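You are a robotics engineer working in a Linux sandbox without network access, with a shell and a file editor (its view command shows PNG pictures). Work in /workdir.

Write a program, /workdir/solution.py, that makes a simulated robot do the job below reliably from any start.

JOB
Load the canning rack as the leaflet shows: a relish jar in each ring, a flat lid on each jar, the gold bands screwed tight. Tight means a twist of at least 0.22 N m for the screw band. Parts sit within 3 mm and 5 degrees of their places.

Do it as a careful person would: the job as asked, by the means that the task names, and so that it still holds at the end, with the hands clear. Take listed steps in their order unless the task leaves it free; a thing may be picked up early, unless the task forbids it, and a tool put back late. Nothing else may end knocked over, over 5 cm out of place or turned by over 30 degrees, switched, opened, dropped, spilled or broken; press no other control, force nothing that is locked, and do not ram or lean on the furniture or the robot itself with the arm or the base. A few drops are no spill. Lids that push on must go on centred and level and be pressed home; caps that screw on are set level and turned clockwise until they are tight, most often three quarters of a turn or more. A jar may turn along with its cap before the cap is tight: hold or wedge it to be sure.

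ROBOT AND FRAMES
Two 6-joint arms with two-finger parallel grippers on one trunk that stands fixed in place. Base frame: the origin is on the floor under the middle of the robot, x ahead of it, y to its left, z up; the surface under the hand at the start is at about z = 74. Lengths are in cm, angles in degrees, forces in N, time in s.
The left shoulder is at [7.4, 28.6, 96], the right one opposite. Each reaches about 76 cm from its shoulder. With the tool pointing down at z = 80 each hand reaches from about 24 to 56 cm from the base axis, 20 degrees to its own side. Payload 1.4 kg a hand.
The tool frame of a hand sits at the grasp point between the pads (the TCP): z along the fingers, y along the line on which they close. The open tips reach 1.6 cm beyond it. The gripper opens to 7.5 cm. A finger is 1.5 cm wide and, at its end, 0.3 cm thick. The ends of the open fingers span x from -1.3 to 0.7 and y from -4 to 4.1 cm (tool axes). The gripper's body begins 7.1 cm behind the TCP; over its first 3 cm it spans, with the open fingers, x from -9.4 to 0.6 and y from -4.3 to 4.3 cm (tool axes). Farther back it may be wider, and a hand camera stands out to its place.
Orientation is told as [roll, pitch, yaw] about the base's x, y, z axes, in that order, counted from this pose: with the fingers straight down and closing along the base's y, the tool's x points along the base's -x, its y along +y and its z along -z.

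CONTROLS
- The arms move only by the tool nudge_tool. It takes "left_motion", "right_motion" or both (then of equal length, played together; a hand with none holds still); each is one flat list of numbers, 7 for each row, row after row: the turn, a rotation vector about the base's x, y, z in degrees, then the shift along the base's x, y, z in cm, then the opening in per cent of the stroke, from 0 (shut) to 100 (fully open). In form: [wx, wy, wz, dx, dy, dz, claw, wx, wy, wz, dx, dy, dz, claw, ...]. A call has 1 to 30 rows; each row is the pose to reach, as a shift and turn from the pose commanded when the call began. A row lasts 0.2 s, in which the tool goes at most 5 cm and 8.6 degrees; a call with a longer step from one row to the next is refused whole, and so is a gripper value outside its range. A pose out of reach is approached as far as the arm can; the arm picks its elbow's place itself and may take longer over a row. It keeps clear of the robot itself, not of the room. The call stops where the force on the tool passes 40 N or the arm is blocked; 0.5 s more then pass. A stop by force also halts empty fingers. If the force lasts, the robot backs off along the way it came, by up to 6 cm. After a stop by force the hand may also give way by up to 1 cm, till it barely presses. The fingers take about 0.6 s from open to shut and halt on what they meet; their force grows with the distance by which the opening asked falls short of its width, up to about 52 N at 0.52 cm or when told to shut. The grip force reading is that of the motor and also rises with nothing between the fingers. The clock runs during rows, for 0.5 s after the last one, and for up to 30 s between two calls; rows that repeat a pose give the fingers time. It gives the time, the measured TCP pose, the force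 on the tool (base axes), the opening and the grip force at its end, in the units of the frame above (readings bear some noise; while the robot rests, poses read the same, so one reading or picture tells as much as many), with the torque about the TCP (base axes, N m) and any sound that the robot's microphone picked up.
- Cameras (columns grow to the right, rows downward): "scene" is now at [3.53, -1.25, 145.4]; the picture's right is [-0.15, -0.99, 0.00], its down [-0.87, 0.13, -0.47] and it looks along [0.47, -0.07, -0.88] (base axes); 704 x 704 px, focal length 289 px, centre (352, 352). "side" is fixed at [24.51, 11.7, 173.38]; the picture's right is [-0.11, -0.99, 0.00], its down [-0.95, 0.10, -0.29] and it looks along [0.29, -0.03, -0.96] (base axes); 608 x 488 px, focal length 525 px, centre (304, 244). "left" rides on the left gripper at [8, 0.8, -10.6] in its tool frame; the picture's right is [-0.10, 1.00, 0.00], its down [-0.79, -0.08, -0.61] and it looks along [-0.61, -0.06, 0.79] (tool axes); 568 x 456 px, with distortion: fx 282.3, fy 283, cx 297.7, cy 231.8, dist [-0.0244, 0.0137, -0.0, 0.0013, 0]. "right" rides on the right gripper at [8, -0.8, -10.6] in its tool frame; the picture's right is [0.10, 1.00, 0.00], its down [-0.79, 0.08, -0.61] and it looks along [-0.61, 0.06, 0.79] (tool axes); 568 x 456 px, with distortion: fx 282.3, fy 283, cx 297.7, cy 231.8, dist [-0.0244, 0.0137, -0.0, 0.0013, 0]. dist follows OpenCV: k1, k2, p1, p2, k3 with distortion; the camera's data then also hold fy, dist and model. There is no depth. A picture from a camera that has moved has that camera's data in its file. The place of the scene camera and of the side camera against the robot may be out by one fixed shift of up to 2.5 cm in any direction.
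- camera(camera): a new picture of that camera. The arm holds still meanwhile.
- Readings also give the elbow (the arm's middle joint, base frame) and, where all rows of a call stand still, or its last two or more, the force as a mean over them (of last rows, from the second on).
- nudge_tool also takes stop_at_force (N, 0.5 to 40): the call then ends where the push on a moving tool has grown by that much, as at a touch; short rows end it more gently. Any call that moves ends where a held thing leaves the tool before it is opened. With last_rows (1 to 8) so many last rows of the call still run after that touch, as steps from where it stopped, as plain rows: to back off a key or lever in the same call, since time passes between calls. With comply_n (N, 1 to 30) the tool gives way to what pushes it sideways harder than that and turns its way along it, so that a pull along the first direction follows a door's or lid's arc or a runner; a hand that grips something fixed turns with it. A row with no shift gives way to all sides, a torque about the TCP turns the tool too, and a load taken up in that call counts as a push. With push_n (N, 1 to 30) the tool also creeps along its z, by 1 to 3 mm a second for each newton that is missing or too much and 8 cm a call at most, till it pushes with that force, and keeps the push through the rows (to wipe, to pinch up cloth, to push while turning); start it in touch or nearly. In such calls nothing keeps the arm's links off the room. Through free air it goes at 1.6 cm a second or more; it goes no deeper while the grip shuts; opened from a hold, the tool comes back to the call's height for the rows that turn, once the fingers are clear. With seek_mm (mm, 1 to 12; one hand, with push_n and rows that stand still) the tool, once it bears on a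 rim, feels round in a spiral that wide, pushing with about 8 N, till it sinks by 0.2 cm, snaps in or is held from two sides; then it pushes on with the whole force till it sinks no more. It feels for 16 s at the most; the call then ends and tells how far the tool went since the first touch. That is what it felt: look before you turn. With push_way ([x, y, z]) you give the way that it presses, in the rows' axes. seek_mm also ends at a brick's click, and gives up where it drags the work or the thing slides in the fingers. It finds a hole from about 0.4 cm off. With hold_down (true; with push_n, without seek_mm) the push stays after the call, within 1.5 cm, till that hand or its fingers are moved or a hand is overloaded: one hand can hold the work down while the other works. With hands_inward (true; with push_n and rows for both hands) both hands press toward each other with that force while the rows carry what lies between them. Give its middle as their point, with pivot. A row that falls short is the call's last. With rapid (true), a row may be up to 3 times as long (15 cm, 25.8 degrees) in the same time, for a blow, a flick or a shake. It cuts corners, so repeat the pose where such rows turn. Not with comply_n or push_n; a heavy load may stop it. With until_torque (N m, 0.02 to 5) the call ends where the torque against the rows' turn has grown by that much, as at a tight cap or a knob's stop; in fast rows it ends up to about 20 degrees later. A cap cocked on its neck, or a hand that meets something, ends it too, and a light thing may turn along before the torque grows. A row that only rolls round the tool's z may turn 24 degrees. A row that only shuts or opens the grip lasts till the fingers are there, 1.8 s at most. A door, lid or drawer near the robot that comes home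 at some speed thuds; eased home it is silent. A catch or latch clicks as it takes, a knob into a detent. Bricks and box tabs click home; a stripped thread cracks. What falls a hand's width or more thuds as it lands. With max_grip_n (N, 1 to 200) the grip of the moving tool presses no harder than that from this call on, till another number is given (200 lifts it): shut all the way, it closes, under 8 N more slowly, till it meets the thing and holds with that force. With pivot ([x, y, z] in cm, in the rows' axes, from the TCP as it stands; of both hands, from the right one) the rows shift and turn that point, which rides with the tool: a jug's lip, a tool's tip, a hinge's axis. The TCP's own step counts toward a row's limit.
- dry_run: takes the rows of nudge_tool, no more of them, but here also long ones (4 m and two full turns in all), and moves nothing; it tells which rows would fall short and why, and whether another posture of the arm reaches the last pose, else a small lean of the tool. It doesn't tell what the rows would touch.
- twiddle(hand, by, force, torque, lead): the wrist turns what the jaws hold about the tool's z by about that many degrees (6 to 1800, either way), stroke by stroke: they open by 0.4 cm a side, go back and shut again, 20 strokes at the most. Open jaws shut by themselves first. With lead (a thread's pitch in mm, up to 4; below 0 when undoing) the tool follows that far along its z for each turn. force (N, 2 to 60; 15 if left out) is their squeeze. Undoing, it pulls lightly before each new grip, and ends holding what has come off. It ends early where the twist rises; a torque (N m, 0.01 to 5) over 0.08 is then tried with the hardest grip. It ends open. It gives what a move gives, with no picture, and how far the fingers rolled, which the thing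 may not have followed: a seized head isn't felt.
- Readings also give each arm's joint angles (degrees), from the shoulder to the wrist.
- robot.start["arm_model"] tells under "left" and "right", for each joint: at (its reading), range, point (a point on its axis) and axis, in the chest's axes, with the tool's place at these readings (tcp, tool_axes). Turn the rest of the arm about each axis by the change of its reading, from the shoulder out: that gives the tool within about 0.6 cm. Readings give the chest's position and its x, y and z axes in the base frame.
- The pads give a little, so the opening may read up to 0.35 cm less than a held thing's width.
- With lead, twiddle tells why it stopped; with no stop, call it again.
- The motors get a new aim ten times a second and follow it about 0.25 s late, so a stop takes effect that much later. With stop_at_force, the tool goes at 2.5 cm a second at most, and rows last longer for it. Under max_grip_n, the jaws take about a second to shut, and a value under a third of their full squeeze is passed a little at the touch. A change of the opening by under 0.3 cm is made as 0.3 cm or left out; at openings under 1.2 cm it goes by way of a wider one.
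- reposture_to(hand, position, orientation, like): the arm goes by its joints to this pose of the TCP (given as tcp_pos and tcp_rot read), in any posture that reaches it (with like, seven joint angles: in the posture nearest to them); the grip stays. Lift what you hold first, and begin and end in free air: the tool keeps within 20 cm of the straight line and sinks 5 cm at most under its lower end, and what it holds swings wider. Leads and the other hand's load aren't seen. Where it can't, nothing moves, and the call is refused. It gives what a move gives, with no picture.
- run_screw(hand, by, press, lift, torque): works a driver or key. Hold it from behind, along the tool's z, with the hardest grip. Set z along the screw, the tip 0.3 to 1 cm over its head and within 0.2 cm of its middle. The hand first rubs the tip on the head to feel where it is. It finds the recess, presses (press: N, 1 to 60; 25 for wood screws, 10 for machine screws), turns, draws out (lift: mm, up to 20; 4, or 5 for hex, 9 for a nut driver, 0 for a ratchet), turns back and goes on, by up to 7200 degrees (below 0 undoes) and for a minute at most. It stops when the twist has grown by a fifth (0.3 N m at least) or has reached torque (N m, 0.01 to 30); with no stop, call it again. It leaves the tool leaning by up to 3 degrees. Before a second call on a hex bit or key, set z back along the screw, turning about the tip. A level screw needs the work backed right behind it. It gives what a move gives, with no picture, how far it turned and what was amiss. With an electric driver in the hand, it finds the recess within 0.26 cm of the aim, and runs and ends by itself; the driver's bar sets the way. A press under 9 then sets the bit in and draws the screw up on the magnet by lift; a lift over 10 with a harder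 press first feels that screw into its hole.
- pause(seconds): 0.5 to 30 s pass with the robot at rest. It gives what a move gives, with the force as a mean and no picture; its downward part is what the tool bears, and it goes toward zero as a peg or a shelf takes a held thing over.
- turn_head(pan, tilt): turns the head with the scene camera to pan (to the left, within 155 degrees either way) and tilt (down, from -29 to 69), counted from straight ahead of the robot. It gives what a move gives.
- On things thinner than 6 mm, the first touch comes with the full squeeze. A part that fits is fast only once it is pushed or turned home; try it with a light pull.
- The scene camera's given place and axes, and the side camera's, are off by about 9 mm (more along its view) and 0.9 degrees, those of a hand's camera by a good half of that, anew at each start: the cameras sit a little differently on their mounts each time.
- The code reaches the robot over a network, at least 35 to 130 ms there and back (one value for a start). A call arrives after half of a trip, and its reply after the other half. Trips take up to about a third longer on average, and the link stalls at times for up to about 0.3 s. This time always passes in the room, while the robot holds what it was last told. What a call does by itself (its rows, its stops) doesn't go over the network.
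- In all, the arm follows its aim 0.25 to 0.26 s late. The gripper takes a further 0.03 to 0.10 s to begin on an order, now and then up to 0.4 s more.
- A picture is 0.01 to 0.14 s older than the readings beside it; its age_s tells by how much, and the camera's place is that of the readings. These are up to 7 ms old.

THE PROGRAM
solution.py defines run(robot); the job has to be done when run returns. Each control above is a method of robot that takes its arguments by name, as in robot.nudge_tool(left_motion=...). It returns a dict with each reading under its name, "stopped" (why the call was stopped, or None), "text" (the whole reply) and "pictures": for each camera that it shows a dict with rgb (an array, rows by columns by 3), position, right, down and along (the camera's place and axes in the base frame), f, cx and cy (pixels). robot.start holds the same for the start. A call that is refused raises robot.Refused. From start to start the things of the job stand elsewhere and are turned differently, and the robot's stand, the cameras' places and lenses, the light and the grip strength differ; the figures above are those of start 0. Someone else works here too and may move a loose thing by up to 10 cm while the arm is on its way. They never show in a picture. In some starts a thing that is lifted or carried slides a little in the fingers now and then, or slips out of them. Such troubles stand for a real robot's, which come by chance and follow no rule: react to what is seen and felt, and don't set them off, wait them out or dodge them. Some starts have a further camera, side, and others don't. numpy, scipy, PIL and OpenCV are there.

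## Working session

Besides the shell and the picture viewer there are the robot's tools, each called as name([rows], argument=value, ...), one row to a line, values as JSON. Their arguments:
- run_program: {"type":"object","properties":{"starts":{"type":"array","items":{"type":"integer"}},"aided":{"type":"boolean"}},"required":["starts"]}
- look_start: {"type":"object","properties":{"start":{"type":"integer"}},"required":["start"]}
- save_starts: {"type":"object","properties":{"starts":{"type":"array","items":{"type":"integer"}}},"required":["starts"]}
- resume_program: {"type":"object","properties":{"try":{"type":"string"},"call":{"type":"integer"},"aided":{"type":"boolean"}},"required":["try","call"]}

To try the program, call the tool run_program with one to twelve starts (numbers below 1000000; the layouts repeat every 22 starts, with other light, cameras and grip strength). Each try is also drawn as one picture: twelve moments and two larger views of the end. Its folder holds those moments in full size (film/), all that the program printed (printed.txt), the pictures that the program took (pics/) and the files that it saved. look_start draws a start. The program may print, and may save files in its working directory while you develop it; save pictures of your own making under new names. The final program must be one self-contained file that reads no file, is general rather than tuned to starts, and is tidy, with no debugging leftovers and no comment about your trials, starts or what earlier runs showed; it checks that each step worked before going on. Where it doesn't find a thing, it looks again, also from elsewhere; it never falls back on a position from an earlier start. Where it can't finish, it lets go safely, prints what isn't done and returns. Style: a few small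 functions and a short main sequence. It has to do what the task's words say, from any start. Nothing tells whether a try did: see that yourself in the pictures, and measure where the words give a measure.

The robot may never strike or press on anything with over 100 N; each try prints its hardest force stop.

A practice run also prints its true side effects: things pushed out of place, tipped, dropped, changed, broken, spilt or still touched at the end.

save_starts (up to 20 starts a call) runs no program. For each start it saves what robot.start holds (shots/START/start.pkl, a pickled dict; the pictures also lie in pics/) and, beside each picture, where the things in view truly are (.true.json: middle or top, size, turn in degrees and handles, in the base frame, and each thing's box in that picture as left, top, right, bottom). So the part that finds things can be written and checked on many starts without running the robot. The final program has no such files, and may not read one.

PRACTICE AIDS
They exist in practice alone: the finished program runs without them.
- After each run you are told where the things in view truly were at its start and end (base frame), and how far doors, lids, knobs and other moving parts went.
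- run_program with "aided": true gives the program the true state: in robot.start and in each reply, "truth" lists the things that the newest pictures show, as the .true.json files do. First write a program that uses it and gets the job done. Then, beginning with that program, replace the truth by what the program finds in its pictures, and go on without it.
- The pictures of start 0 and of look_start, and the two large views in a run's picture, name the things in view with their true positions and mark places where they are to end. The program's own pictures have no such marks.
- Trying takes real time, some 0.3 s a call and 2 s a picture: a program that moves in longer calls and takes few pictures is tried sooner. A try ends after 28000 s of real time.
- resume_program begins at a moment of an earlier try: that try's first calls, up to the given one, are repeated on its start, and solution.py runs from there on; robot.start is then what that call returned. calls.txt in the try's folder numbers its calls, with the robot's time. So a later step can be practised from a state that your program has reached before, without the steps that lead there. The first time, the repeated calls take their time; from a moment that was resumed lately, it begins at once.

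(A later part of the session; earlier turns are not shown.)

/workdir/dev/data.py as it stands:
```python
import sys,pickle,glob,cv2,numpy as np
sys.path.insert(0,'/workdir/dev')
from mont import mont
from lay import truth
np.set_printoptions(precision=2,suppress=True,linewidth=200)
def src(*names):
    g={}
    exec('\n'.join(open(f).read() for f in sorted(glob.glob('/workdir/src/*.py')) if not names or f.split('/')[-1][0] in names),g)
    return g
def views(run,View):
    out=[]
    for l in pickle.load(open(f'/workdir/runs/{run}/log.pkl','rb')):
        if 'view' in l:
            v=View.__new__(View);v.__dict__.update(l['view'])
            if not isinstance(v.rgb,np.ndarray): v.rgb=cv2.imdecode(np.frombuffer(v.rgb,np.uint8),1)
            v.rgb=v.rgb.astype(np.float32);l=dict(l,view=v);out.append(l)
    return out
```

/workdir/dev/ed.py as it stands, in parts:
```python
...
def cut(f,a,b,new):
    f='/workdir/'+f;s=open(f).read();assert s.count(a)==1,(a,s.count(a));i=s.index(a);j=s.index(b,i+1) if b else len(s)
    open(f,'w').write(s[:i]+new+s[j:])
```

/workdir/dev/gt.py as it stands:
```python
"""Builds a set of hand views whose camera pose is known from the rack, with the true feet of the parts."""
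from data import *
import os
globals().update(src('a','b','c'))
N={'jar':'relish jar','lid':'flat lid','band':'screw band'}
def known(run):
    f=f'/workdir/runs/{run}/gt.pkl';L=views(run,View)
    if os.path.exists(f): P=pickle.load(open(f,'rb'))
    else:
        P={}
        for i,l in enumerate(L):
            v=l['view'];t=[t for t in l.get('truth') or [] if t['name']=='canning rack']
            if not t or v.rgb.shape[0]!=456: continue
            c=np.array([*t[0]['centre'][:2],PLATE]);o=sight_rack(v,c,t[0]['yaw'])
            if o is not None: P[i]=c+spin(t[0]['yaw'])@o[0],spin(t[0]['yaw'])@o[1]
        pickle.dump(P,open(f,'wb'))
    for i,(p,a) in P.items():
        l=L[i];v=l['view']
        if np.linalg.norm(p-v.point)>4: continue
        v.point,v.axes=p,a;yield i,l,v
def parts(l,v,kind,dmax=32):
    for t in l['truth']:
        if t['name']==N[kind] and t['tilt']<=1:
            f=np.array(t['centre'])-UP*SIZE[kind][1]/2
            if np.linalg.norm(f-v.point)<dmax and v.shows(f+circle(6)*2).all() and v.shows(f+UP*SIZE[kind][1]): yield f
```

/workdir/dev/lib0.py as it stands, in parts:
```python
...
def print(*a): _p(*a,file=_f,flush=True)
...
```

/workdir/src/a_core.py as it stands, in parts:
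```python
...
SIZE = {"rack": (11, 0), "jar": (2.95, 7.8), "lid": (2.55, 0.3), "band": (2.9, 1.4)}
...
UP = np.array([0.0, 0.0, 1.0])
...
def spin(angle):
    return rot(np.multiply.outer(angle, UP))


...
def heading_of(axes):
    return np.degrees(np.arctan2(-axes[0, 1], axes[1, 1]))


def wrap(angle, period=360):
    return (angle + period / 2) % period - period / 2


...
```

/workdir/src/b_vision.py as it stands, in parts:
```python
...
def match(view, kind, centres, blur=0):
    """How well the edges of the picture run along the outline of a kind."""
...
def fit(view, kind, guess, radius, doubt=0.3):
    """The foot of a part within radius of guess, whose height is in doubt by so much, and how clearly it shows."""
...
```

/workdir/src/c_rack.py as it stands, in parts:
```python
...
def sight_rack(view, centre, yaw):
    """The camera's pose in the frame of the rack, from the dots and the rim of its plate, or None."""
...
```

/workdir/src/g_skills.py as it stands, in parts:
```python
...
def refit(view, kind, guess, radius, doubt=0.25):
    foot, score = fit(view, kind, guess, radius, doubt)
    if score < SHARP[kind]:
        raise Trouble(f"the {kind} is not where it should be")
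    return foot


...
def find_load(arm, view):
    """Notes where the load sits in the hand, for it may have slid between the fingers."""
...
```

```bash
cd /workdir; cat src/g_skills.py
```

```text
# ---------------------------------------------------------------- looking about

FIELD = grid(np.array([45.0, 10, 0]), 70, 0.45)


class Head:
    """The scene camera; its place is put right once the rack's is known."""

    def __init__(self, robot):
        self.robot, self.error = robot, np.zeros(3)

    def look(self):
        view = View(self.robot.camera(camera="scene")["pictures"]["scene"])
        view.point = view.point + self.error
        return view

    def find_rack(self):
        for pan, tilt in ((0, 60), (25, 55), (-25, 55), (0, 45)):
            self.robot.turn_head(pan=pan, tilt=tilt)
            view = self.look()
            for centre in spot(view, "rack", FIELD[::3] + UP * PLATE, 1):
                return view, centre
        raise Trouble("the rack is not to be seen")


def park(arm, bench, aside=False):
    point, axes = (PARK - [0, 25, 0], aim(-90 * arm.side, 10)) if aside else (PARK, aim(0, 10))
    if span(arm.goal[0], point * [1, arm.side, 1]) > 3:
        travel(arm, bench, point * [1, arm.side, 1], axes)


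def look_down(arm, bench, point, heading, pitch=20, height=19):
    """A picture of a point from a hand above it."""
    axes = aim(heading, pitch)
    camera = point + spin(heading) @ [-height * np.tan(np.radians(pitch + 14)), 0, height]
    travel(arm, bench, bench.nearest_free(arm, camera - axes @ arm.mount, axes), axes, rest=3)
    return arm.look()


def learn_arms(arms, bench):
    """Lets each hand view the rack from several sides and fits the arms to that; returns the rack's pose."""
    views = []
    for arm in arms:
        own, arm.sightings = [], []
        for swing, pitch, height in ((55, 15, 21), (0, 5, 25), (0, 35, 17), (-55, 15, 21), (-65, 45, 15)):
            own.append(look_down(arm, bench, bench.centre, arm.bearing(bench.centre) + swing * arm.side, pitch, height))
            seen = bench.sight(own[-1])
            if seen:
                arm.sightings.append((*own[-1].read, *seen))
                views.append((own[-1], seen))
        park(arm, bench)
        arm.find_mount(own)
    if min(len(arm.sightings) for arm in arms) < 3:
        raise Trouble("the hands do not see the rack")
    centre, yaw, misfits = calibrate(arms, bench.centre)
    if misfits.max() > 8:
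        raise Trouble("the rack has moved")
    for view, seen in views:
        view.point, view.axes = centre + spin(yaw) @ seen[0], spin(yaw) @ seen[1]
    return centre, max((yaw, yaw + 90), key=lambda turn: sum(handle_marks(view, centre, turn) for view, _ in views))


def note_parts(view, bench, cells):
    """Brings the list of loose parts up to date from a picture; returns those that it shows."""
    free = map_coordinates(bench.table, (cells - CELLS[0, 0]).T[:2], order=0) > -8
    cells = cells[free & (span(cells, bench.centre) > 11)] * [1, 1, 0]
    blank(view, bench.centre, 11, 0)
    for ring in np.flatnonzero(bench.held):
        blank(view, bench.ring(ring), 3.5, 8.5)
    found = {}
    for kind, levels in (("band", [TABLE]), ("jar", [TABLE]), ("lid", [PEG, TABLE])):
        found[kind] = spot(view, kind, np.vstack([cells + UP * level for level in levels]), bench.wanted(kind))
        unseen = [foot for foot in bench.loose[kind] if all(span(foot, other) > 4.5 for other in found[kind])]
        bench.loose[kind] = (found[kind] + sorted(unseen, key=view.shows))[:bench.wanted(kind)]
    bench.map_room()
    return found


def survey(head, arms, bench, kind):
    """Looks for the loose parts from the head, then with a hand out of its view, then from the hands."""
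    for aside in (None, *arms):
        for arm in arms:
            park(arm, bench, arm is aside)
        note_parts(head.look(), bench, FIELD[np.all([span(FIELD, ghost) > 3 for ghost in bench.ghosts + [FIELD[0]]], axis=0)])
        if len(bench.loose[kind]) == bench.wanted(kind):
            break
    for point in sorted(CELLS[::15, ::15][bench.table[::15, ::15] > 2], key=lambda point: span(point, bench.centre))[:12]:
        if not bench.loose[kind]:
            arm, other = sorted(arms, key=lambda arm: span(point, arm.shoulder))
            park(other, bench)
            note_parts(look_down(arm, bench, point, arm.bearing(point), 15, 24), bench, grid(point, 20, 0.3))
    if not bench.loose[kind]:
        bench.ghosts = []
        raise Trouble(f"no loose {kind} is to be seen")


def refit(view, kind, guess, radius, doubt=0.25):
    foot, score = fit(view, kind, guess, radius, doubt)
    if score < SHARP[kind]:
        raise Trouble(f"the {kind} is not where it should be")
    return foot


# ---------------------------------------------------------------- picking up and putting down

def stand_off(plan, foot):
    axes = aim(plan.heading, plan.pitch)
    return hand_at(foot, plan.grip, axes) - axes[:, 2] * STAND_OFF, axes


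def grasp(plan, foot):
    """From standing off, moves the open jaws round a part and shuts them."""
    arm, axes = plan.arm, aim(plan.heading, plan.pitch)
    arm.follow([stand_off(plan, foot), (hand_at(foot, plan.grip, axes), axes)], speed=4, rest=2)
    arm.settle()
    shut(arm, plan.grip)


def shut(arm, grip):
    arm.jaws(0, grip.force)
    if abs(arm.width - grip.width) > 0.4:
        raise Trouble(f"the {arm.name} hand has no proper hold (width {arm.width} cm)")


def let_go(arm, claw):
    arm.jaws(claw)
    arm.load = None
    arm.move(arm.goal[0] - arm.goal[1][:, 2] * STAND_OFF, speed=6, rest=3)


def find_again(bench, kind, foot, plan):
    """Looks at a loose part from close by; returns where it stands now, or None if it has gone."""
    arm = plan.arm
    arm.jaws(plan.grip.claw)
    found = note_parts(look_down(arm, bench, foot, plan.heading), bench, grid(foot, 16, 0.3))[kind]
    bench.loose[kind] = [other for other in bench.loose[kind] if other is not foot]
    for other in found:
        if span(other, foot) < 4.5:
            return other
    bench.ghosts.append(foot)


def pick_up(bench, kind, foot, plan):
    arm = plan.arm
    travel(arm, bench, *stand_off(plan, foot), rest=2)
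    arm.settle(0.15)
    bench.loose[kind] = [other for other in bench.loose[kind] if other is not foot]
    foot = refit(arm.look(), kind, foot, 1.5)
    grasp(plan, foot)
    point, axes = arm.goal
    arm.load = kind, (foot - point) @ axes, plan
    if kind == "lid" and foot[2] > PEG - 0.6:
        bench.pegs.append(foot)
    arm.move(point + UP * 1.5 - axes[:, 2] * [1, 1, 0] * (kind == "jar"), speed=5)


def set_down(arm, bench):
    """Stands what the hand holds on a free part of the table."""
    kind, held, plan = arm.load
    foot, heading = free_spot(bench, kind, plan)
    axes = aim(heading, plan.pitch)
    travel(arm, bench, foot + UP * 1.5 - axes @ held, axes)
    arm.settle(0.2)
    arm.rise(-1.6, speed=3, rest=2)
    let_go(arm, plan.grip.claw)
    bench.loose[kind].append(foot)


def find_load(arm, view):
    """Notes where the load sits in the hand, for it may have slid between the fingers."""
    kind, held, plan = arm.load
    point, axes = view.tool
    guess = point + axes @ held
    places = grid(guess, 2.5, 0.12, axes.T[[0, 2, 1]])
    guess = places[np.argmax(likeness(view, kind, places) - 0.03 * np.linalg.norm(places - guess, axis=1))]
    arm.load = kind, (refit(view, kind, guess, 0.5, 0.5) - point) @ axes, plan


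def bring_over(arm, bench, ring, axes):
    """Holds the load over its ring and looks at both; returns where the load's foot is to go."""
    kind, held, _ = arm.load
    travel(arm, bench, bench.ring(ring) + UP * (SEAT[kind] + HOVER) - axes @ held, axes, rest=2)
    arm.settle(0.15)
    view, before = arm.look(), bench.ring(ring)
    find_load(arm, view)
    if not bench.sight(view) and kind == "jar" or span(bench.ring(ring), before) > 2.5:
        raise Trouble("the rack is not where it should be")
    foot = bench.ring(ring)
    if kind != "jar":
        under = KINDS[KINDS.index(kind) - 1]
        foot[:2] = refit(view, under, foot + UP * SEAT[under], 1.5, 0.1)[:2]
    return foot + UP * SEAT[kind]


def lower(arm, foot, gap):
    """Lowers the load till it is exactly over foot, with a gap left."""
    point = foot - arm.goal[1] @ arm.load[1]
    arm.follow([(point + UP * max(gap, HOVER - 1), arm.goal[1]), (point + UP * gap, arm.goal[1])], speed=5, rest=2)
    arm.settle(0.04)


def lag(arm):
    return arm.pose[0][2] - arm.goal[0][2]


def seat_jar(arm, bench, ring, plan):
    for _ in range(3):
        lower(arm, bring_over(arm, bench, ring, aim(plan.heading, plan.pitch)), 3.7)
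        arm.rise(-3.8, speed=3, rest=2)
        if lag(arm) < 0.8:
            return let_go(arm, BODY.claw)
    raise Trouble("the jar does not go into its ring")


def swing(arm, foot, grip, pitch, start, end, **options):
    """Turns the hand about the upright axis through foot."""
    headings = np.linspace(start, end, int(abs(end - start) / 6) + 2)
    arm.follow([(hand_at(foot, grip, axes), axes) for axes in aim(headings, pitch)], **options)


def seat_lid(arm, bench, ring, plan):
    """Lays the lid on its jar, then centres it by pinching it and the jar's neck together from another side."""
    foot = bring_over(arm, bench, ring, aim(plan.heading, plan.pitch))
    lower(arm, foot, 1.2)
    arm.rise(-0.95, speed=2, rest=2)
    arm.jaws(RIM.claw)
    arm.load = None
    end = max(stroke(arm, bench, foot, plan.pitch)[-1], plan.heading - 90)
    swing(arm, foot, RIM, plan.pitch, plan.heading, end, rest=2)
    arm.settle(0.1)
    shut(arm, RIM)
    let_go(arm, RIM.claw)
    refit(arm.look(), "lid", foot, 0.7)


def seat_band(arm, bench, ring, plan):
    """Sets the band on its jar and runs it down the thread, stroke by stroke."""
    foot = bring_over(arm, bench, ring, aim(plan.heading, plan.pitch))
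    start, *_, end = stroke(arm, bench, foot, plan.pitch)
    lower(arm, foot, 1.8)
    grip, turned = BAND._replace(pad=arm.load[1], height=0), 0
    while turned < 600:
        level = foot + UP * max(0.5 - turned / 900, 0)
        if turned:
            arm.jaws(BAND.claw)
            grip, arm.load = BAND, None
            swing(arm, level, grip, plan.pitch, end, start, speed=15)
            arm.settle(0.1)
            shut(arm, grip)
        arm.move(hand_at(level, grip, arm.goal[1]), speed=2, press=5)
        swing(arm, level, grip, plan.pitch, start, end, speed=15, press=5)
        arm.move(arm.goal[0])
        turned += start - end
    let_go(arm, BAND.claw)
    refit(arm.look(), "band", foot, 0.8)


def load_next(head, arms, bench):
    """Takes the next part to its place on the rack, or nearer if it is out of easy reach."""
    kind = KINDS[min(bench.held)]
    if not bench.loose[kind]:
        survey(head, arms, bench, kind)
    index, plan, ring = next_move(arms, bench, kind)
    arm = plan.arm
    park(arms[arms[0] is arm], bench)
    foot = find_again(bench, kind, bench.loose[kind][index], plan)
    if foot is None:
        return
    plan, seat = plan_for(arm, bench, kind, foot, ring)
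    pick_up(bench, kind, foot, plan)
    if seat is None:
        return set_down(arm, bench)
    {"jar": seat_jar, "lid": seat_lid, "band": seat_band}[kind](arm, bench, ring, seat)
    bench.held[ring] += 1


# ---------------------------------------------------------------- tightening

def take_hold(bench, ring, plan, height):
    """Looks at a ring's band from above, then grips its jar or the band."""
    arm = plan.arm
    arm.jaws(plan.grip.claw)
    top = bench.ring(ring) + UP * SEAT["band"]
    foot = refit(look_down(arm, bench, top, plan.heading, 30, 13), "band", top, 2) - UP * (SEAT["band"] - height)
    travel(arm, bench, *stand_off(plan, foot), rest=2)
    arm.settle(0.15)
    grasp(plan, foot)
    return foot


def tighten(bench, ring, hold, turn):
    """One hand holds the jar, gently enough to let it slip before the thread strips; the other turns the band."""
    take_hold(bench, ring, hold, 0)
    start, end = turn.heading + TWEAK, turn.heading - TWEAK
    foot, firm = take_hold(bench, ring, turn._replace(heading=start), SEAT["band"]), 0
    for _ in range(45):
        before = turn.arm.twist
        swing(turn.arm, foot, TURN, turn.pitch, start, end, speed=2, rest=3)
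        firm += turn.arm.twist - before > 0.35
        if firm == 2:
            break
        turn.arm.jaws(TURN.claw)
        swing(turn.arm, foot, TURN, turn.pitch, end, start, speed=4)
        shut(turn.arm, TURN)
    for plan in (turn, hold):
        let_go(plan.arm, plan.grip.claw)
    for plan in (turn, hold):
        park(plan.arm, bench)
    if firm < 2:
        raise Trouble("the band does not get tight")


def slide_rack(arms, bench, centre, yaw):
    """Slides the rack over the table by a handle, in as many holds as that takes."""
    bench.home = bench.home or (bench.centre, bench.yaw)
    for _ in range(6):
        if span(centre, bench.centre) < 1.5 and abs(wrap(yaw - bench.yaw)) < 6:
            return
        plan, end, route = way_to_slide(arms, route_to(bench, centre, yaw))
        arm, facing = plan.arm, plan.heading - bench.yaw
        park(arms[arms[0] is arm], bench)
        arm.jaws(HANDLE.claw)
        find_loaded_rack(arm, bench)
        plan = plan._replace(heading=bench.yaw + facing)
        travel(arm, bench, *stand_off(plan, bench.handle(end)))
        grasp(plan, bench.handle(end))
        turns = [aim(stop.yaw + facing, plan.pitch) for stop in route]
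        arm.follow([(hand_at(stop.handle(end), HANDLE, axes), axes) for stop, axes in zip(route, turns)][1:], speed=3, rest=2)
        arm.settle(0.6)
        arm.trim = np.zeros(6)
        arm.move(*arm.pose)
        bench.centre, bench.yaw = route[-1].centre, route[-1].yaw
        let_go(arm, HANDLE.claw)
        find_loaded_rack(arm, bench)
        park(arm, bench)


def find_loaded_rack(arm, bench):
    """Takes the rack's pose from its plate or, failing that, from the tops of its jars; returns the view."""
    view = look_down(arm, bench, bench.centre, arm.bearing(bench.centre), 12, 26)
    if not bench.sight(view):
        rings = np.array([bench.ring(i) for i in range(4)])
        kinds = [KINDS[min(stage, 3) - 1] for stage in bench.held]
        tops = np.array([refit(view, kind, ring + UP * SEAT[kind], 3, 0.1) for kind, ring in zip(kinds, rings)])
        turn = ((tops - tops.mean(0)) @ [1, 1j, 0] * ((rings - bench.centre) @ [1, -1j, 0])).sum()
        bench.centre, bench.yaw = np.r_[tops.mean(0)[:2], PLATE], bench.yaw + np.degrees(np.angle(turn))
    return view


def tighten_next(arms, bench):
    """Tightens the band that the hands get at best; if they get at none, slides the rack to where they do."""
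    ways = {ring: way_to_tighten(arms, bench, ring) for ring in range(4) if bench.held[ring] == 3}
    ring = min(ways, key=lambda ring: ways[ring][0].cost)
    if ways[ring][0].cost > 10:
        farthest = max(ways, key=lambda ring: sum(span(bench.ring(ring), arm.shoulder) for arm in arms))
        return slide_rack(arms, bench, *place_to_tighten(arms, bench, farthest))
    park(ways[ring][1].arm, bench)
    tighten(bench, ring, *ways[ring])
    bench.held[ring] = 4


# ---------------------------------------------------------------- the job

def prepare(head, arms):
    """Clears the view, finds the rack and learns the errors of the arms and the head."""
    for arm in arms:
        arm.move(PARK * [1, arm.side, 1], aim(0, 10), speed=18)
    centre, yaw = learn_arms(arms, Bench(*head.find_rack()))
    view, seen = head.find_rack()
    if span(centre, seen) > 7:
        raise Trouble("the rack has moved")
    head.error = centre - seen
    view.point += head.error
    return Bench(view, centre, yaw)


def back_off(arms, bench):
    """After trouble: puts down what is held, lets go and takes the hands away."""
    for arm in sorted(arms, key=lambda arm: -arm.pose[0][2]):
        arm.goal, arm.trim = arm.pose, np.zeros(6)
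        if arm.load and arm.width > 4:
            arm.rise(3)
            set_down(arm, bench)
        elif span(arm.goal[0], PARK * [1, arm.side, 1]) > 3:
            let_go(arm, 94)
        park(arm, bench)


def run(robot):
    head, arms = Head(robot), [Arm(robot, name) for name in SIDE]
    bench = prepare(head, arms)
    for _ in range(30):
        try:
            if min(bench.held) < 3:
                load_next(head, arms, bench)
            elif min(bench.held) < 4:
                tighten_next(arms, bench)
            else:
                slide_rack(arms, bench, *bench.home or (bench.centre, bench.yaw))
                break
        except Trouble as trouble:
            print(trouble)
            back_off(arms, bench)
    for arm in arms:
        park(arm, bench)
```

```bash
cd /workdir; cat dev/dbg.py; cat dev/ed.py; cat dev/build.sh; cat dev/ov.py; ls runs | tail -20
```

```text
import pickle, traceback, sys, time
np.set_printoptions(precision=2,suppress=True,linewidth=200)
_f=open('out.txt','w');LOG=[];TRUTH=[];CLOCK=[0,0];KNOWN={};STATE={}
NAMES={'jar':'relish jar','lid':'flat lid','band':'screw band','rack':'canning rack'}
def log(*a): print(f'{CLOCK[1]}',*a,file=_f,flush=True)
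_print=print
class Spy:
    def __init__(s,robot): s.r=robot;s.start=robot.start;s.Refused=robot.Refused
    def __getattr__(s,n):
        def call(**k):
            r=getattr(s.r,n)(**k);CLOCK[1]+=1
            if 'time_s' in r: CLOCK[0]=r['time_s']
            if 'truth' in r and r['truth']: TRUTH[:]=r['truth']
            extra=[l for l in r['text'].split('\n') if l and not l.startswith(('left_','right_','time_s','chest','head')) and 'joints allow' not in l]
            if n=='nudge_tool' and (r['stopped'] or extra): log('   !!',r['stopped'],*extra)
            return r
        return call
def keep(view,tag,**kw):
    d={k:v for k,v in view.__dict__.items() if k not in('marks','rgb','logs','edges')};d['rgb']=cv2.imencode('.png',view.rgb.astype(np.uint8))[1].tobytes()
    view.index=len(LOG);LOG.append(dict(tag=tag,view=d,truth=list(TRUTH),call=CLOCK[1],fits=[],**kw))
def dump():
    if sys.exc_info()[0]: traceback.print_exc(file=_f)
    pickle.dump(LOG,open('log.pkl','wb'));pickle.dump(STATE.get('lags'),open('lags.pkl','wb'))
def true_of(kind,p,T=None):
    T=[t for t in (TRUTH if T is None else T) if t['name']==NAMES[kind]]
    if not T: return None
    t=dict(min(T,key=lambda t:np.linalg.norm(np.array(t['centre'])-UP*SIZE[kind][1]/2-p)));t['foot']=np.array(t['centre'])-UP*({'jar':3.9,'lid':.15,'band':.7,'rack':1.8}[kind]);return t
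def ps(p): return f'{p.arm.name[0]}{"N" if p.grip is NECK else ""} p{p.pitch} h{p.heading:.0f} c{p.cost:.1f}' if p else None
def stack(ring):
    b=STATE['bench'];r=true_of('rack',UP);o=''
    if not r: return 'no rack'
    y=b.yaw+wrap(r['yaw']-b.yaw,90);c=r['foot']+spin(y+90*ring)@RING;base=c
    for k in KINDS:
        t=true_of(k,c+UP*SEAT[k])
        if t and span(t['foot'],c)<4: o+=f" {k} {t['foot']-base*[1,1,0]-UP*(PLATE+SEAT[k])} y{t['yaw']:.0f} t{t['tilt']}";base=t['foot'] if k=='jar' else base
    return o+f" rack {r['foot'][:2]} {r['yaw']:.0f}"
def hook(name,before=None,after=None,cls=None):
    f=getattr(cls,name) if cls else globals()[name]
    def g(*a,**k):
        if before: before(*a,**k)
        r=f(*a,**k)
        if after: after(r,*a,**k)
        return r
    setattr(cls,name,g) if cls else globals().__setitem__(name,g)
def caller():
    return '/'.join([f.name for f in traceback.extract_stack() if f.name not in('g','caller','<lambda>','look','look_down','run','<listcomp>','<module>','load_next')][-1:])
hook('look',after=lambda v,a:keep(v,caller(),arm=a.name,load=a.load and a.load[:2],rack=STATE.get('bench') and (STATE['bench'].centre,STATE['bench'].yaw,list(STATE['bench'].held))),cls=Arm)
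hook('look',after=lambda v,a:keep(v,'scene'),cls=Head)
def _fit(r,view,kind,guess,radius,doubt=.3):
    if hasattr(view,'index'): LOG[view.index]['fits'].append((kind,guess,radius,doubt,*r))
    if (doubt!=.03 or radius!=.8):
        t=true_of(kind,r[0]);log(f'   fit#{view.index} {kind} moved {r[0]-guess} s{r[1]:.2f}',(f"err {r[0]-t['foot']} t{t['tilt']}" if t else ''))
hook('fit',after=_fit)
def _sight(r,b,v):
    t=true_of('rack',UP);'bench' in STATE and log(f'   sight#{v.index}',bool(r),(f"err {b.centre-t['foot']} {wrap(b.yaw-t['yaw'],180):.1f}" if t else ''))
hook('sight',after=_sight,cls=Bench)
def _note(r,v,b,c):
    o='';STATE['notes']=STATE.get('notes',0)+1
    if STATE['notes']>MAX_NOTES: raise SystemError('too many looks')
    for k in KINDS:
        for f in r[k]:
            t=true_of(k,f);o+=f' {k[0]}({f[0]:.0f},{f[1]:.0f})'+(f"{span(f,t['foot']):.1f}" if t else '?')
    log(f' note#{v.index}',o,[len(b.loose[k]) for k in KINDS])
hook('note_parts',after=_note)
hook('calibrate',after=lambda r,arms,c:log('cal',r[0],round(r[1]),r[2],*[a.mount for a in arms]))
def _prep(b,h,arms):
    STATE.update(bench=b,head=h,arms=arms);t=true_of('rack',UP);log('bench',b.centre,round(b.yaw),'head',h.error,t and (t['foot'],t['yaw']))
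hook('prepare',after=_prep)
hook('next_move',after=lambda r,arms,b,k:log('NEXT',k,b.loose[k][r[0]],ps(r[1]),'ring',r[2]))
hook('plan_for',after=lambda r,*a:log(' plan',ps(r[0]),'->',ps(r[1])))
hook('shut',after=lambda r,a,g:log(f'   shut w{a.width} trim{a.trim[:3]}'))
hook('bring_over',after=lambda r,a,b,ring,ax:(STATE.update(ring=ring),log('   over: held',a.load[1],'target-ring',r-b.ring(ring))))
hook('lower',after=lambda r,a,f,g:log('   low',stack(STATE['ring'])))
for n in('seat_jar','seat_lid','seat_band'): hook(n,after=lambda r,a,b,ring,p:log(' SEATED',stack(ring)))
hook('swing',after=lambda r,a,f,g,p,s,e,**k:s>e and log(f'   swing {s-e:.0f} miss {a.pose[0]-a.goal[0]} {rotvec(a.pose[1]@a.goal[1].T)} tw{a.twist}',stack(STATE['ring'])))
hook('tighten',before=lambda b,ring,h,t:(STATE.update(ring=ring),log('TIGHTEN',ring,ps(h),ps(t))),after=lambda r,b,ring,h,t:log(' TIGHT',stack(ring)))
hook('take_hold',after=lambda r,b,ring,p,h:log(f'   hold tw{p.arm.twist}',stack(ring)))
hook('way_to_slide',after=lambda r,arms,route:log('SLIDE',ps(r[0]),r[1],route[0].centre,round(route[0].yaw),'->',r[2][-1].centre,round(r[2][-1].yaw)))
hook('free_spot',after=lambda r,*a:log(' SETDOWN',*r))
def _follow(r,a,path,**k):
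    m=a.pose[0]-a.goal[0];STATE.setdefault('lags',[]).append((a.name,a.load and a.load[0],a.goal[0],m,a.trim.copy(),k,a.reply[a.name+'_wrist_force']))
    if np.linalg.norm(m)>1.5: log('   lag',m,a.load and a.load[0],k)
hook('follow',after=_follow,cls=Arm)
def _back(*a):
    log('TROUBLE',sys.exc_info()[1],'@',[f.name for f in traceback.extract_tb(sys.exc_info()[2]) if f.name!='g'][1:]);STATE['n']=STATE.get('n',0)+1
    if STATE['n']>MAX_TROUBLE: raise SystemError('too much trouble')
hook('back_off',before=_back)
MAX_TROUBLE=3;MAX_NOTES=24
_run=run
def run(robot):
    t0=time.time()
    try:
        robot=Spy(robot);_run(robot)
    except Exception: traceback.print_exc(file=_f)
    finally:
        try:
            if 'head' in STATE:
                STATE['head'].look()
                for i in range(4): log('END',i,STATE['bench'].held[i],stack(i))
        finally: log('real',round(time.time()-t0));dump()
def sub(f,*pairs):
    f='/workdir/'+f;s=open(f).read()
    for a,b in zip(pairs[::2],pairs[1::2]):
        assert s.count(a)==1,(f,a,s.count(a))
        s=s.replace(a,b)
    open(f,'w').write(s)
def cut(f,a,b,new):
    f='/workdir/'+f;s=open(f).read();assert s.count(a)==1,(a,s.count(a));i=s.index(a);j=s.index(b,i+1) if b else len(s)
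    open(f,'w').write(s[:i]+new+s[j:])
cd /workdir && cat src/*.py dev/dbg.py "$@" > solution.py && python3 -m py_compile solution.py && wc -l solution.py
from data import *
globals().update(src())
def draw(v,kind,b,half=80,k=2.4,txt='',dots=True):
    u=v.project(b+UP*(4 if kind=='jar' else .5)).astype(int);im=cv2.copyMakeBorder(v.rgb[...,::-1],half,half,half,half,0)[max(u[1],0):u[1]+2*half,max(u[0],0):u[0]+2*half]
    im=cv2.resize(np.clip(im*1.2,0,255).astype(np.uint8),None,fx=k,fy=k,interpolation=cv2.INTER_CUBIC)
    for st in OUTLINES[kind]*dots:
        for p in (astride(v,st,b[None],0)[0][0]-u+half+.5)*k: cv2.circle(im,tuple(p.astype(int)),1,(255,255,0),-1)
    cv2.putText(im,txt,(3,14),0,.5,(0,255,255),1)
    return im
if __name__=='__main__':
    ims=[];full=False
    for a in sys.argv[1:]:
        if a=='full': full=True
        elif '_' in a: L=views(a,View)
        else:
            l=L[int(a)];v=l['view']
            if full or not l['fits']:
                im=np.clip(v.rgb[...,::-1]*1.1,0,255).astype(np.uint8);im=cv2.resize(im,None,fx=.8*568/im.shape[1],fy=.8*568/im.shape[1],interpolation=cv2.INTER_AREA);cv2.putText(im,f"{a} {l['tag']}",(3,14),0,.5,(0,255,255),1);ims.append(im)
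            else:
                for f in l['fits']: ims.append(draw(v,f[0],f[4],txt=f"{a} {l['tag']} {f[5]:.2f}"))
    mont(ims,'/workdir/view/a.png',4)
012_start1
013_start1
014_start1
015_start1
016_start0
016_start12
016_start20
016_start3
016_start4
016_start7
017_start0
017_start1
017_start13
018_start0
018_start1
018_start13
019_start0
019_start1
020_start0
020_start1
```

```bash
cd /workdir/dev; cat data.py; cat t34.py; cat t35.py; cat ds.py
```

```text
import sys,pickle,glob,cv2,numpy as np
sys.path.insert(0,'/workdir/dev')
from mont import mont
from lay import truth
np.set_printoptions(precision=2,suppress=True,linewidth=200)
def src(*names):
    g={}
    exec('\n'.join(open(f).read() for f in sorted(glob.glob('/workdir/src/*.py')) if not names or f.split('/')[-1][0] in names),g)
    return g
def views(run,View):
    out=[]
    for l in pickle.load(open(f'/workdir/runs/{run}/log.pkl','rb')):
        if 'view' in l:
            v=View.__new__(View);v.__dict__.update(l['view'])
            if not isinstance(v.rgb,np.ndarray): v.rgb=cv2.imdecode(np.frombuffer(v.rgb,np.uint8),1)
            v.rgb=v.rgb.astype(np.float32);l=dict(l,view=v);out.append(l)
    return out
from ds import *
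globals().update(src())
L=views('020_start0',View)
class A: pass
for i in(29,30,31,37,40,43):
    l=L[i];a=A();a.load=(*l['load'],None);v=l['view'];k=a.load[0]
    try: find_load(a,v)
    except Trouble as e: print(e)
    f=v.tool[0]+v.tool[1]@a.load[1];t=min([np.array(t['centre'])-UP*SIZE[k][1]/2 for t in l['truth'] if t['name']==N[k]],key=lambda p:np.linalg.norm(p-f))
    print(i,k,l['load'][1],a.load[1],f-t-[.16,-.92,.09],match(v,k,f[None]))
from ds import *
import ov
globals().update(src())
L=views('020_start0',View);ims=[]
for i in(29,37):
    l=L[i];v=l['view'];k,held=l['load'];p,ax=v.tool;g=p+ax@held
    t=min([np.array(t['centre'])-UP*SIZE[k][1]/2 for t in l['truth'] if t['name']==N[k]],key=lambda q:np.linalg.norm(q-g))+[.16,-.92,.09]
    print((t-p)@ax,held,match(v,k,t[None]),fit(v,k,t,.3,.3))
    X,Z=np.mgrid[-2.5:2.5:.05,-2.5:2.5:.05];C=g+np.stack([X,0*X,Z],-1).reshape(-1,3)@ax.T
    for m in(match(v,k,C,1.3),presence(v,k,C)):
        m=m.reshape(X.shape).T;print(m.max());im=cv2.resize(cv2.applyColorMap((np.clip(m/m.max(),0,1)*255).astype(np.uint8),cv2.COLORMAP_TURBO),None,fx=3.8,fy=3.8);u=((t-g)@ax+2.5)/.05*3.8;cv2.circle(im,(int(u[0]),int(u[2])),4,(255,255,255));ims.append(im)
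    ims.append(ov.draw(v,k,t,half=125,k=1.52))
mont(ims,'/workdir/view/a.png',3)
"""Close views with true feet: camera pose from the rack where it is seen."""
from gt import *
import os
def samples(runs):
    out=[]
    for run in runs:
        if not os.path.exists(f'/workdir/runs/{run}/log.pkl') or os.path.getsize(f'/workdir/runs/{run}/log.pkl')<1e5: continue
        for i,l,v in known(run):
            for k in N:
                for t in l['truth']:
                    if t['name']!=N[k] or t['tilt']>1: continue
                    f=np.array(t['centre'])-UP*SIZE[k][1]/2
                    if np.linalg.norm(f+UP*SIZE[k][1]-v.point)>23 or not(v.shows(f+circle(6)*2).all() and v.shows(f+UP*SIZE[k][1])): continue
                    u=v.project(f+UP*SIZE[k][1]/2)
                    if abs(u[0]-298)>70 or u[1]>230: continue
                    over=[o for o in l['truth'] if o['name'] in N.values() and 0.2<o['centre'][2]-t['centre'][2]<SIZE[k][1]/2+1 and span(np.array(o['centre']),f)<2]
                    if over or (k=='lid' and any(o['name']==N['band'] and np.linalg.norm(o['centre']-f)<1.5 for o in l['truth'])): continue
                    held=np.linalg.norm(f+UP*min(SIZE[k][1],4.7)-v.point)<15.5 and u[1]>150
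                    out.append((k,'held' if held else 'free',run,i,v,f))
    return out
def all_runs(first='016'): return ['008_start1','009_start1']+[r for r in sorted(os.listdir('/workdir/runs')) if r>=first]
```

```bash
cd /workdir/dev; python3 - <<'E'
from ed import *
cut('src/g_skills.py','def find_load','def bring_over','''def find_load(arm, view):
    """Notes where the load sits in the hand, for it may have slid down between the fingers."""
    kind, held, plan = arm.load
    point, axes = view.tool
    guesses = point + axes @ held - np.outer(np.arange(0, SIZE[kind][1] / 3, 0.4), UP)
    guess, _ = max((fit(view, kind, guess, 0.5) for guess in guesses), key=lambda found: found[1])
    arm.load = kind, (refit(view, kind, guess, 0.3) - point) @ axes, plan


''')
E
cat > t34.py <<'E'
from ds import *
globals().update(src())
class A: pass
for run,off in(('020_start0',[.16,-.92,.09]),('020_start1',0)):
  L=views(run,View)
  for i,l in enumerate(L):
    if l['tag']!='bring_over': continue
    a=A();a.load=(*l['load'],None);v=l['view'];k=a.load[0]
    try: find_load(a,v)
    except Trouble as e: print(e)
    f=v.tool[0]+v.tool[1]@a.load[1];t=min([np.array(t['centre'])-UP*SIZE[k][1]/2 for t in l['truth'] if t['name']==N[k]],key=lambda p:np.linalg.norm(p-f))
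    r=[t for t in l['truth'] if t['name']=='canning rack'][0]
    s=sight_rack(v,l['rack'][0],l['rack'][1]);off=0
    if s: off=v.point-v.axes@s[1].T@s[0]-(np.array(r['centre'])-UP*1.8)
    print(i,k,l['load'][1],a.load[1],bool(s),f-t-off,match(v,k,f[None]))
E
python3 t34.py
```

```text
15 jar [ 3.12 -0.    4.02] [ 3.14 -0.04  4.16] True [-0.1  -0.28  0.03] [0.51]
16 jar [ 3.21 -0.04  4.27] [ 3.15 -0.06  4.16] True [-0.11 -0.27  0.03] [0.51]
19 jar [2.15 0.   4.77] [ 2.36 -0.01  4.97] True [ 0.23 -0.   -0.01] [0.54]
22 jar [3.12 0.   4.02] [ 3.19 -0.06  4.2 ] True [-0.24  0.04  0.07] [0.5]
23 jar [ 3.31 -0.    4.14] [ 3.19 -0.06  4.21] True [-0.24  0.01  0.04] [0.49]
24 jar [ 3.3  -0.03  4.18] [ 3.19 -0.05  4.19] True [-0.16  0.05 -0.05] [0.54]
29 jar [ 1.79 -0.    4.96] [ 2.48 -0.03  5.38] True [0.08 0.24 0.98] [0.4]
30 jar [2.66 0.03 4.9 ] [ 2.52 -0.05  5.56] True [0.1  0.19 0.83] [0.34]
31 jar [2.82 0.1  4.82] [3.27 0.14 4.96] True [-0.44  0.76  0.99] [0.32]
34 jar [1.41 0.   5.12] [ 1.22 -0.05  5.13] True [ 0.09  0.26 -0.05] [0.55]
37 lid [0.36 0.   1.36] [-0.06  0.18  1.7 ] False [ 0.77 -0.34 -0.08] [0.68]
40 lid [0.36 0.   1.36] [0.4  0.03 1.18] False [ 0.21 -0.67  0.09] [0.71]
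43 lid [ 0.36 -0.    1.36] [0.39 0.02 1.24] False [ 0.11 -0.6   0.06] [0.68]
15 jar [ 1.41 -0.    5.12] [1.37 0.01 5.23] True [0.23 0.18 0.01] [0.58]
18 jar [2.5  0.   4.55] [ 2.42 -0.    4.6 ] True [-0.24 -0.14 -0.  ] [0.54]
21 jar [0.45 0.   5.35] [0.23 0.03 5.44] True [ 0.15 -0.17  0.05] [0.6]
24 jar [2.82 0.   4.3 ] [2.66 0.03 4.4 ] True [-0.1   0.26 -0.03] [0.62]
27 lid [ 0.3  -0.    1.39] [ 0.25 -0.02  1.19] True [ 0.21  0.14 -0.06] [0.74]
31 lid [ 0.3  -0.    1.39] [ 0.36 -0.04  1.28] True [-0.14  0.34 -0.09] [0.62]
35 lid [0.3  0.   1.39] [ 0.12 -0.03  1.33] False [-0.09 -1.26 -0.1 ] [0.78]
39 lid [ 0.3  -0.    1.39] [0.25 0.   1.38] True [ 0.32 -0.18 -0.04] [0.8]Traceback (most recent call last):
  File "<stdin>", line 2, in <module>
  File "/workdir/dev/ed.py", line 8, in cut
    f='/workdir/'+f;s=open(f).read();assert s.count(a)==1,(a,s.count(a));i=s.index(a);j=s.index(b,i+1) if b else len(s)
                                            ^^^^^^^^^^^^^
AssertionError: ('def find_load', 2)
```

```bash
cd /workdir/dev; python3 - <<'E'
from ed import *
cut('src/g_skills.py','def find_load(','def bring_over','''def find_load(arm, view):
    """Notes where the load sits in the hand, for it may have slid down between the fingers."""
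    kind, held, plan = arm.load
    point, axes = view.tool
    guesses = point + axes @ held - np.outer(np.arange(0, SIZE[kind][1] / 3, 0.4), UP)
    guess, _ = max((fit(view, kind, guess, 0.5) for guess in guesses), key=lambda found: found[1])
    arm.load = kind, (refit(view, kind, guess, 0.3) - point) @ axes, plan


''')
E
cat > t34.py <<'E'
from ds import *
globals().update(src())
class A: pass
for run in('020_start0','020_start1'):
  L=views(run,View)
  for i,l in enumerate(L):
    if l['tag']!='bring_over': continue
    a=A();a.load=(*l['load'],None);v=l['view'];k=a.load[0]
    try: find_load(a,v)
    except Trouble as e: print(e)
    f=v.tool[0]+v.tool[1]@a.load[1];t=min([np.array(t['centre'])-UP*SIZE[k][1]/2 for t in l['truth'] if t['name']==N[k]],key=lambda p:np.linalg.norm(p-f))
    r=[t for t in l['truth'] if t['name']=='canning rack'][0]
    s=sight_rack(v,l['rack'][0],l['rack'][1]);e=f-t
    if s:
        fr=v.axes@s[1].T;c=v.point-fr@s[0];y=heading_of(fr);yt=y+wrap(r['yaw']-y,90)
        e=np.array(r['centre'])-UP*1.8+spin(yt)@fr.T@(f-c)-t
    print(i,k,l['load'][1],a.load[1],bool(s),e,match(v,k,f[None]))
E
python3 t34.py
```

```text
15 jar [ 3.12 -0.    4.02] [ 3.14 -0.04  4.16] True [-0.06 -0.04 -0.01] [0.51]
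16 jar [ 3.21 -0.04  4.27] [ 3.15 -0.06  4.16] True [-0.07 -0.05  0.  ] [0.51]
19 jar [2.15 0.   4.77] [ 2.36 -0.02  4.96] True [-0.01  0.    0.01] [0.54]
22 jar [3.12 0.   4.02] [ 3.2  -0.06  4.2 ] True [-0.    0.    0.04] [0.5]
23 jar [ 3.31 -0.    4.14] [ 3.19 -0.06  4.21] True [-0.04 -0.02  0.02] [0.49]
24 jar [ 3.3  -0.03  4.18] [ 3.19 -0.05  4.2 ] True [ 0.04 -0.   -0.1 ] [0.53]
29 jar [ 1.79 -0.    4.96] [ 2.96 -0.05  6.27] True [-0.    0.04 -0.04] [0.49]
30 jar [2.66 0.03 4.9 ] [ 2.94 -0.04  6.26] True [ 0.04  0.07 -0.01] [0.49]
31 jar [2.82 0.1  4.82] [ 3.16 -0.05  6.28] True [-0.01  0.02 -0.2 ] [0.38]
34 jar [1.41 0.   5.12] [ 1.22 -0.05  5.13] True [ 0.09  0.04 -0.04] [0.55]
37 lid [0.36 0.   1.36] [0.14 0.1  1.44] False [ 0.52 -0.56 -0.03] [0.67]
40 lid [0.36 0.   1.36] [0.44 0.02 1.14] False [ 0.16 -0.71  0.1 ] [0.71]
43 lid [ 0.36 -0.    1.36] [0.42 0.01 1.21] False [ 0.08 -0.63  0.06] [0.68]
15 jar [ 1.41 -0.    5.12] [1.36 0.01 5.23] True [ 0.01 -0.04  0.01] [0.58]
18 jar [2.5  0.   4.55] [ 2.41 -0.    4.6 ] True [-0.06  0.08  0.03] [0.55]
21 jar [0.45 0.   5.35] [0.22 0.03 5.45] True [-0.07  0.06  0.03] [0.6]
24 jar [2.82 0.   4.3 ] [2.65 0.03 4.4 ] True [ 0.12 -0.   -0.08] [0.62]
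27 lid [ 0.3  -0.    1.39] [ 0.29 -0.02  1.14] True [-0.07 -0.05 -0.05] [0.75]
31 lid [ 0.3  -0.    1.39] [ 0.36 -0.04  1.28] True [ 0.03  0.19 -0.1 ] [0.62]
35 lid [0.3  0.   1.39] [ 0.12 -0.03  1.33] False [-0.09 -1.25 -0.1 ] [0.78]
39 lid [ 0.3  -0.    1.39] [ 0.26 -0.    1.38] True [ 0.09 -0.01 -0.03] [0.8]
```

```bash
cd /workdir; sed -i 's/MAX_TROUBLE=3;MAX_NOTES=24/MAX_TROUBLE=3;MAX_NOTES=34/' dev/dbg.py; sh dev/build.sh
```

```text
1342 solution.py
```

run_program(starts=[1,0,13], aided=true)

```text
start 1: the program ran to its end; ended at 809 s after 434 calls; force stops 0; side effects: cn band3 is still touched; picture: runs/021_start1/film.png
truly, at the start (base frame, cm): canning rack middle [39.0, 12.0, 76.6], turned -88.0 degrees; relish jar middle [42.5, 43.0, 77.9], turned 112.0 degrees; flat lid middle [25.9, -9.6, 76.4], turned -101.0 degrees; relish jar middle [54.9, 44.2, 77.9], turned -173.0 degrees; flat lid middle [24.3, -18.1, 76.4], turned -101.0 degrees; relish jar middle [32.6, 30.0, 77.9], turned 137.0 degrees; flat lid middle [34.1, -11.1, 76.4], turned -101.0 degrees; relish jar middle [53.8, 31.5, 77.9], turned 34.0 degrees; flat lid middle [32.5, -19.6, 76.4], turned -101.0 degrees; screw band middle [43.0, -9.0, 74.7], turned -90.0 degrees; screw band middle [46.6, -17.3, 74.7], turned -85.0 degrees; screw band middle [54.9, -6.8, 74.7], turned 86.0 degrees; screw band middle [63.6, -14.1, 74.7], turned 141.0 degrees; peg board middle [29.2, -14.6, 75.1], turned -101.0 degrees; white pizza box lid flap middle [37.5, -31.9, 74.1], turned to 0.0 degrees (shut 90.0, open 0.0); white pizza box left lid wing middle [27.4, -42.2, 74.1], turned to 0.0 degrees (shut 90.0, open 0.0)
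truly, at the end (base frame, cm): canning rack middle [39.0, 12.0, 76.6], turned -88.0 degrees; relish jar middle [34.3, 16.5, 78.7], turned 89.0 degrees; flat lid middle [34.3, 16.6, 82.6], turned 119.0 degrees; relish jar middle [43.8, 17.1, 78.7], turned 152.0 degrees; flat lid middle [44.1, 7.5, 82.6], turned 28.0 degrees; relish jar middle [44.1, 7.5, 78.7], turned 106.0 degrees; flat lid middle [34.5, 7.2, 82.6], turned 113.0 degrees; relish jar middle [34.5, 7.1, 78.7], turned 120.0 degrees; flat lid middle [43.8, 17.1, 82.6], turned 34.0 degrees; screw band middle [34.3, 16.5, 82.2], turned 2.0 degrees; screw band middle [34.5, 7.1, 82.2], turned 43.0 degrees; screw band middle [44.4, 7.7, 84.2], turned 179.0 degrees; screw band middle [63.6, -14.1, 74.7], turned 141.0 degrees; canning leaflet middle [70.0, 16.9, 87.3], turned -89.0 degrees; peg board middle [29.2, -14.6, 75.1], turned -101.0 degrees; white pizza box lid flap middle [37.5, -31.9, 74.1], turned to 0.0 degrees (shut 90.0, open 0.0)
truly, parts that move: white pizza box lid flap turns from 90 (shut) to 0 (open) degrees: 0 at the start, 0 to 0 on the way, 0 at the end; white pizza box left lid wing turns from 90 (shut) to 0 (open) degrees: 0 at the start, 0 to 0 on the way, 0 at the end; white pizza box lid turns from 90 (shut) to 0 (open) degrees: 0 at the start, 0 to 0 on the way, 0 at the end; white pizza box right lid wing turns from 90 (shut) to 0 (open) degrees: 0 at the start, 0 to 0 on the way, 0 at the end
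the rack is not where it should be
the lid is not where it should be
the lid is not where it should be
something holds the right hand back

start 0: the program ran to its end; ended at 302 s after 182 calls; force stops 0; side effects: cn lid3 is still touched; picture: runs/021_start0/film.png
truly, at the start (base frame, cm): canning rack middle [57.5, 0.4, 76.6], turned -138.0 degrees; relish jar middle [54.5, 22.4, 77.9], turned 130.0 degrees; flat lid middle [29.4, -5.8, 76.4], turned -131.0 degrees; relish jar middle [65.8, 25.9, 77.9], turned 83.0 degrees; flat lid middle [23.8, -12.3, 76.4], turned -131.0 degrees; relish jar middle [38.2, 7.5, 77.9], turned -98.0 degrees; flat lid middle [35.7, -11.3, 76.4], turned -131.0 degrees; relish jar middle [76.9, 13.0, 77.9], turned -154.0 degrees; flat lid middle [30.1, -17.8, 76.4], turned -131.0 degrees; screw band middle [48.0, -18.1, 74.7], turned 134.0 degrees; screw band middle [33.1, -27.4, 74.7], turned -138.0 degrees; screw band middle [55.4, -31.4, 74.7], turned -160.0 degrees; screw band middle [41.8, -33.6, 74.7], turned 142.0 degrees; peg board middle [29.7, -11.8, 75.1], turned -131.0 degrees; white pizza box lid flap middle [21.6, -31.4, 74.1], turned to 0.0 degrees (shut 90.0, open 0.0); white pizza box lid middle [14.1, -38.9, 74.1], turned to 0.0 degrees (shut 90.0, open 0.0)
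truly, at the end (base frame, cm): canning rack middle [57.9, 0.5, 76.6], turned -138.0 degrees; relish jar middle [58.3, 7.2, 78.7], turned 116.0 degrees; flat lid middle [29.4, -5.8, 76.4], turned -131.0 degrees; relish jar middle [57.8, -6.4, 78.7], turned 52.0 degrees; flat lid middle [23.8, -12.3, 76.4], turned -131.0 degrees; relish jar middle [64.6, 0.2, 78.7], turned -119.0 degrees; flat lid middle [63.6, -0.5, 87.6], turned -92.0 degrees; relish jar middle [51.2, 0.7, 78.7], turned -173.0 degrees; flat lid middle [30.1, -17.8, 76.4], turned -131.0 degrees; screw band middle [48.0, -18.1, 74.7], turned 134.0 degrees; screw band middle [33.1, -27.4, 74.7], turned -138.0 degrees; screw band middle [55.4, -31.4, 74.7], turned -160.0 degrees; screw band middle [41.8, -33.6, 74.7], turned 142.0 degrees; canning leaflet middle [80.7, -16.4, 87.3], turned -136.0 degrees; peg board middle [29.7, -11.8, 75.1], turned -131.0 degrees
truly, parts that move: white pizza box lid flap turns from 90 (shut) to 0 (open) degrees: 0 at the start, 0 to 0 on the way, 0 at the end; white pizza box lid turns from 90 (shut) to 0 (open) degrees: 0 at the start, 0 to 0 on the way, 0 at the end; white pizza box right lid wing turns from 90 (shut) to 0 (open) degrees: 0 at the start, 0 to 0 on the way, 0 at the end
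the right arm stopped: out of reach

start 13: the program ran to its end; ended at 730 s after 401 calls; force stops 0; side effects: cn band3 is still touched; picture: runs/021_start13/film.png
truly, at the start (base frame, cm): canning rack middle [37.3, 7.5, 76.6], turned -3.0 degrees; relish jar middle [33.6, 42.1, 77.9], turned -47.0 degrees; flat lid middle [25.0, -11.2, 76.4], turned -97.0 degrees; relish jar middle [35.4, 26.9, 77.9], turned 15.0 degrees; flat lid middle [23.9, -19.7, 76.4], turned -97.0 degrees; relish jar middle [44.4, 25.9, 77.9], turned -9.0 degrees; flat lid middle [33.3, -12.2, 76.4], turned -97.0 degrees; relish jar middle [53.5, 30.3, 77.9], turned -89.0 degrees; flat lid middle [32.2, -20.7, 76.4], turned -97.0 degrees; screw band middle [46.7, -10.7, 74.7], turned -89.0 degrees; screw band middle [56.9, -3.9, 74.7], turned -152.0 degrees; screw band middle [62.7, -19.0, 74.7], turned 149.0 degrees; screw band middle [48.9, -21.2, 74.7], turned 138.0 degrees; peg board middle [28.6, -16.0, 75.1], turned -97.0 degrees; white pizza box lid flap middle [37.5, -31.9, 74.1], turned to 0.0 degrees (shut 90.0, open 0.0); white pizza box lid middle [37.5, -42.5, 74.1], turned to 0.0 degrees (shut 90.0, open 0.0)
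truly, at the end (base frame, cm): canning rack middle [37.2, 7.6, 76.6], turned -3.0 degrees; relish jar middle [32.3, 3.0, 78.7], turned 177.0 degrees; flat lid middle [41.4, 2.6, 82.6], turned -1.0 degrees; relish jar middle [41.5, 2.5, 78.7], turned -23.0 degrees; flat lid middle [42.3, 12.3, 82.6], turned 120.0 degrees; relish jar middle [42.3, 12.4, 78.7], turned 61.0 degrees; flat lid middle [32.5, 12.7, 82.6], turned -160.0 degrees; relish jar middle [32.4, 12.7, 78.7], turned 86.0 degrees; flat lid middle [32.2, 3.0, 82.6], turned 17.0 degrees; screw band middle [42.3, 12.4, 82.2], turned 9.0 degrees; screw band middle [56.9, -3.9, 74.7], turned -152.0 degrees; screw band middle [22.8, 21.6, 80.1], turned 172.0 degrees; screw band middle [32.4, 12.7, 82.2], turned -14.0 degrees; peg board middle [28.6, -16.0, 75.1], turned -97.0 degrees
truly, parts that move: white pizza box lid flap turns from 90 (shut) to 0 (open) degrees: 0 at the start, 0 to 0 on the way, 0 at the end; white pizza box lid turns from 90 (shut) to 0 (open) degrees: 0 at the start, 0 to 0 on the way, 0 at the end; white pizza box left lid wing turns from 90 (shut) to 0 (open) degrees: 0 at the start, 0 to 0 on the way, 0 at the end; white pizza box left back ear turns from 90 (shut) to 0 (open) degrees: 0 at the start, 0 to 0 on the way, 0 at the end; white pizza box right lid wing turns from 90 (shut) to 0 (open) degrees: 0 at the start, 0 to 0 on the way, 0 at the end
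the rack is not where it should be
the lid is not where it should be
```

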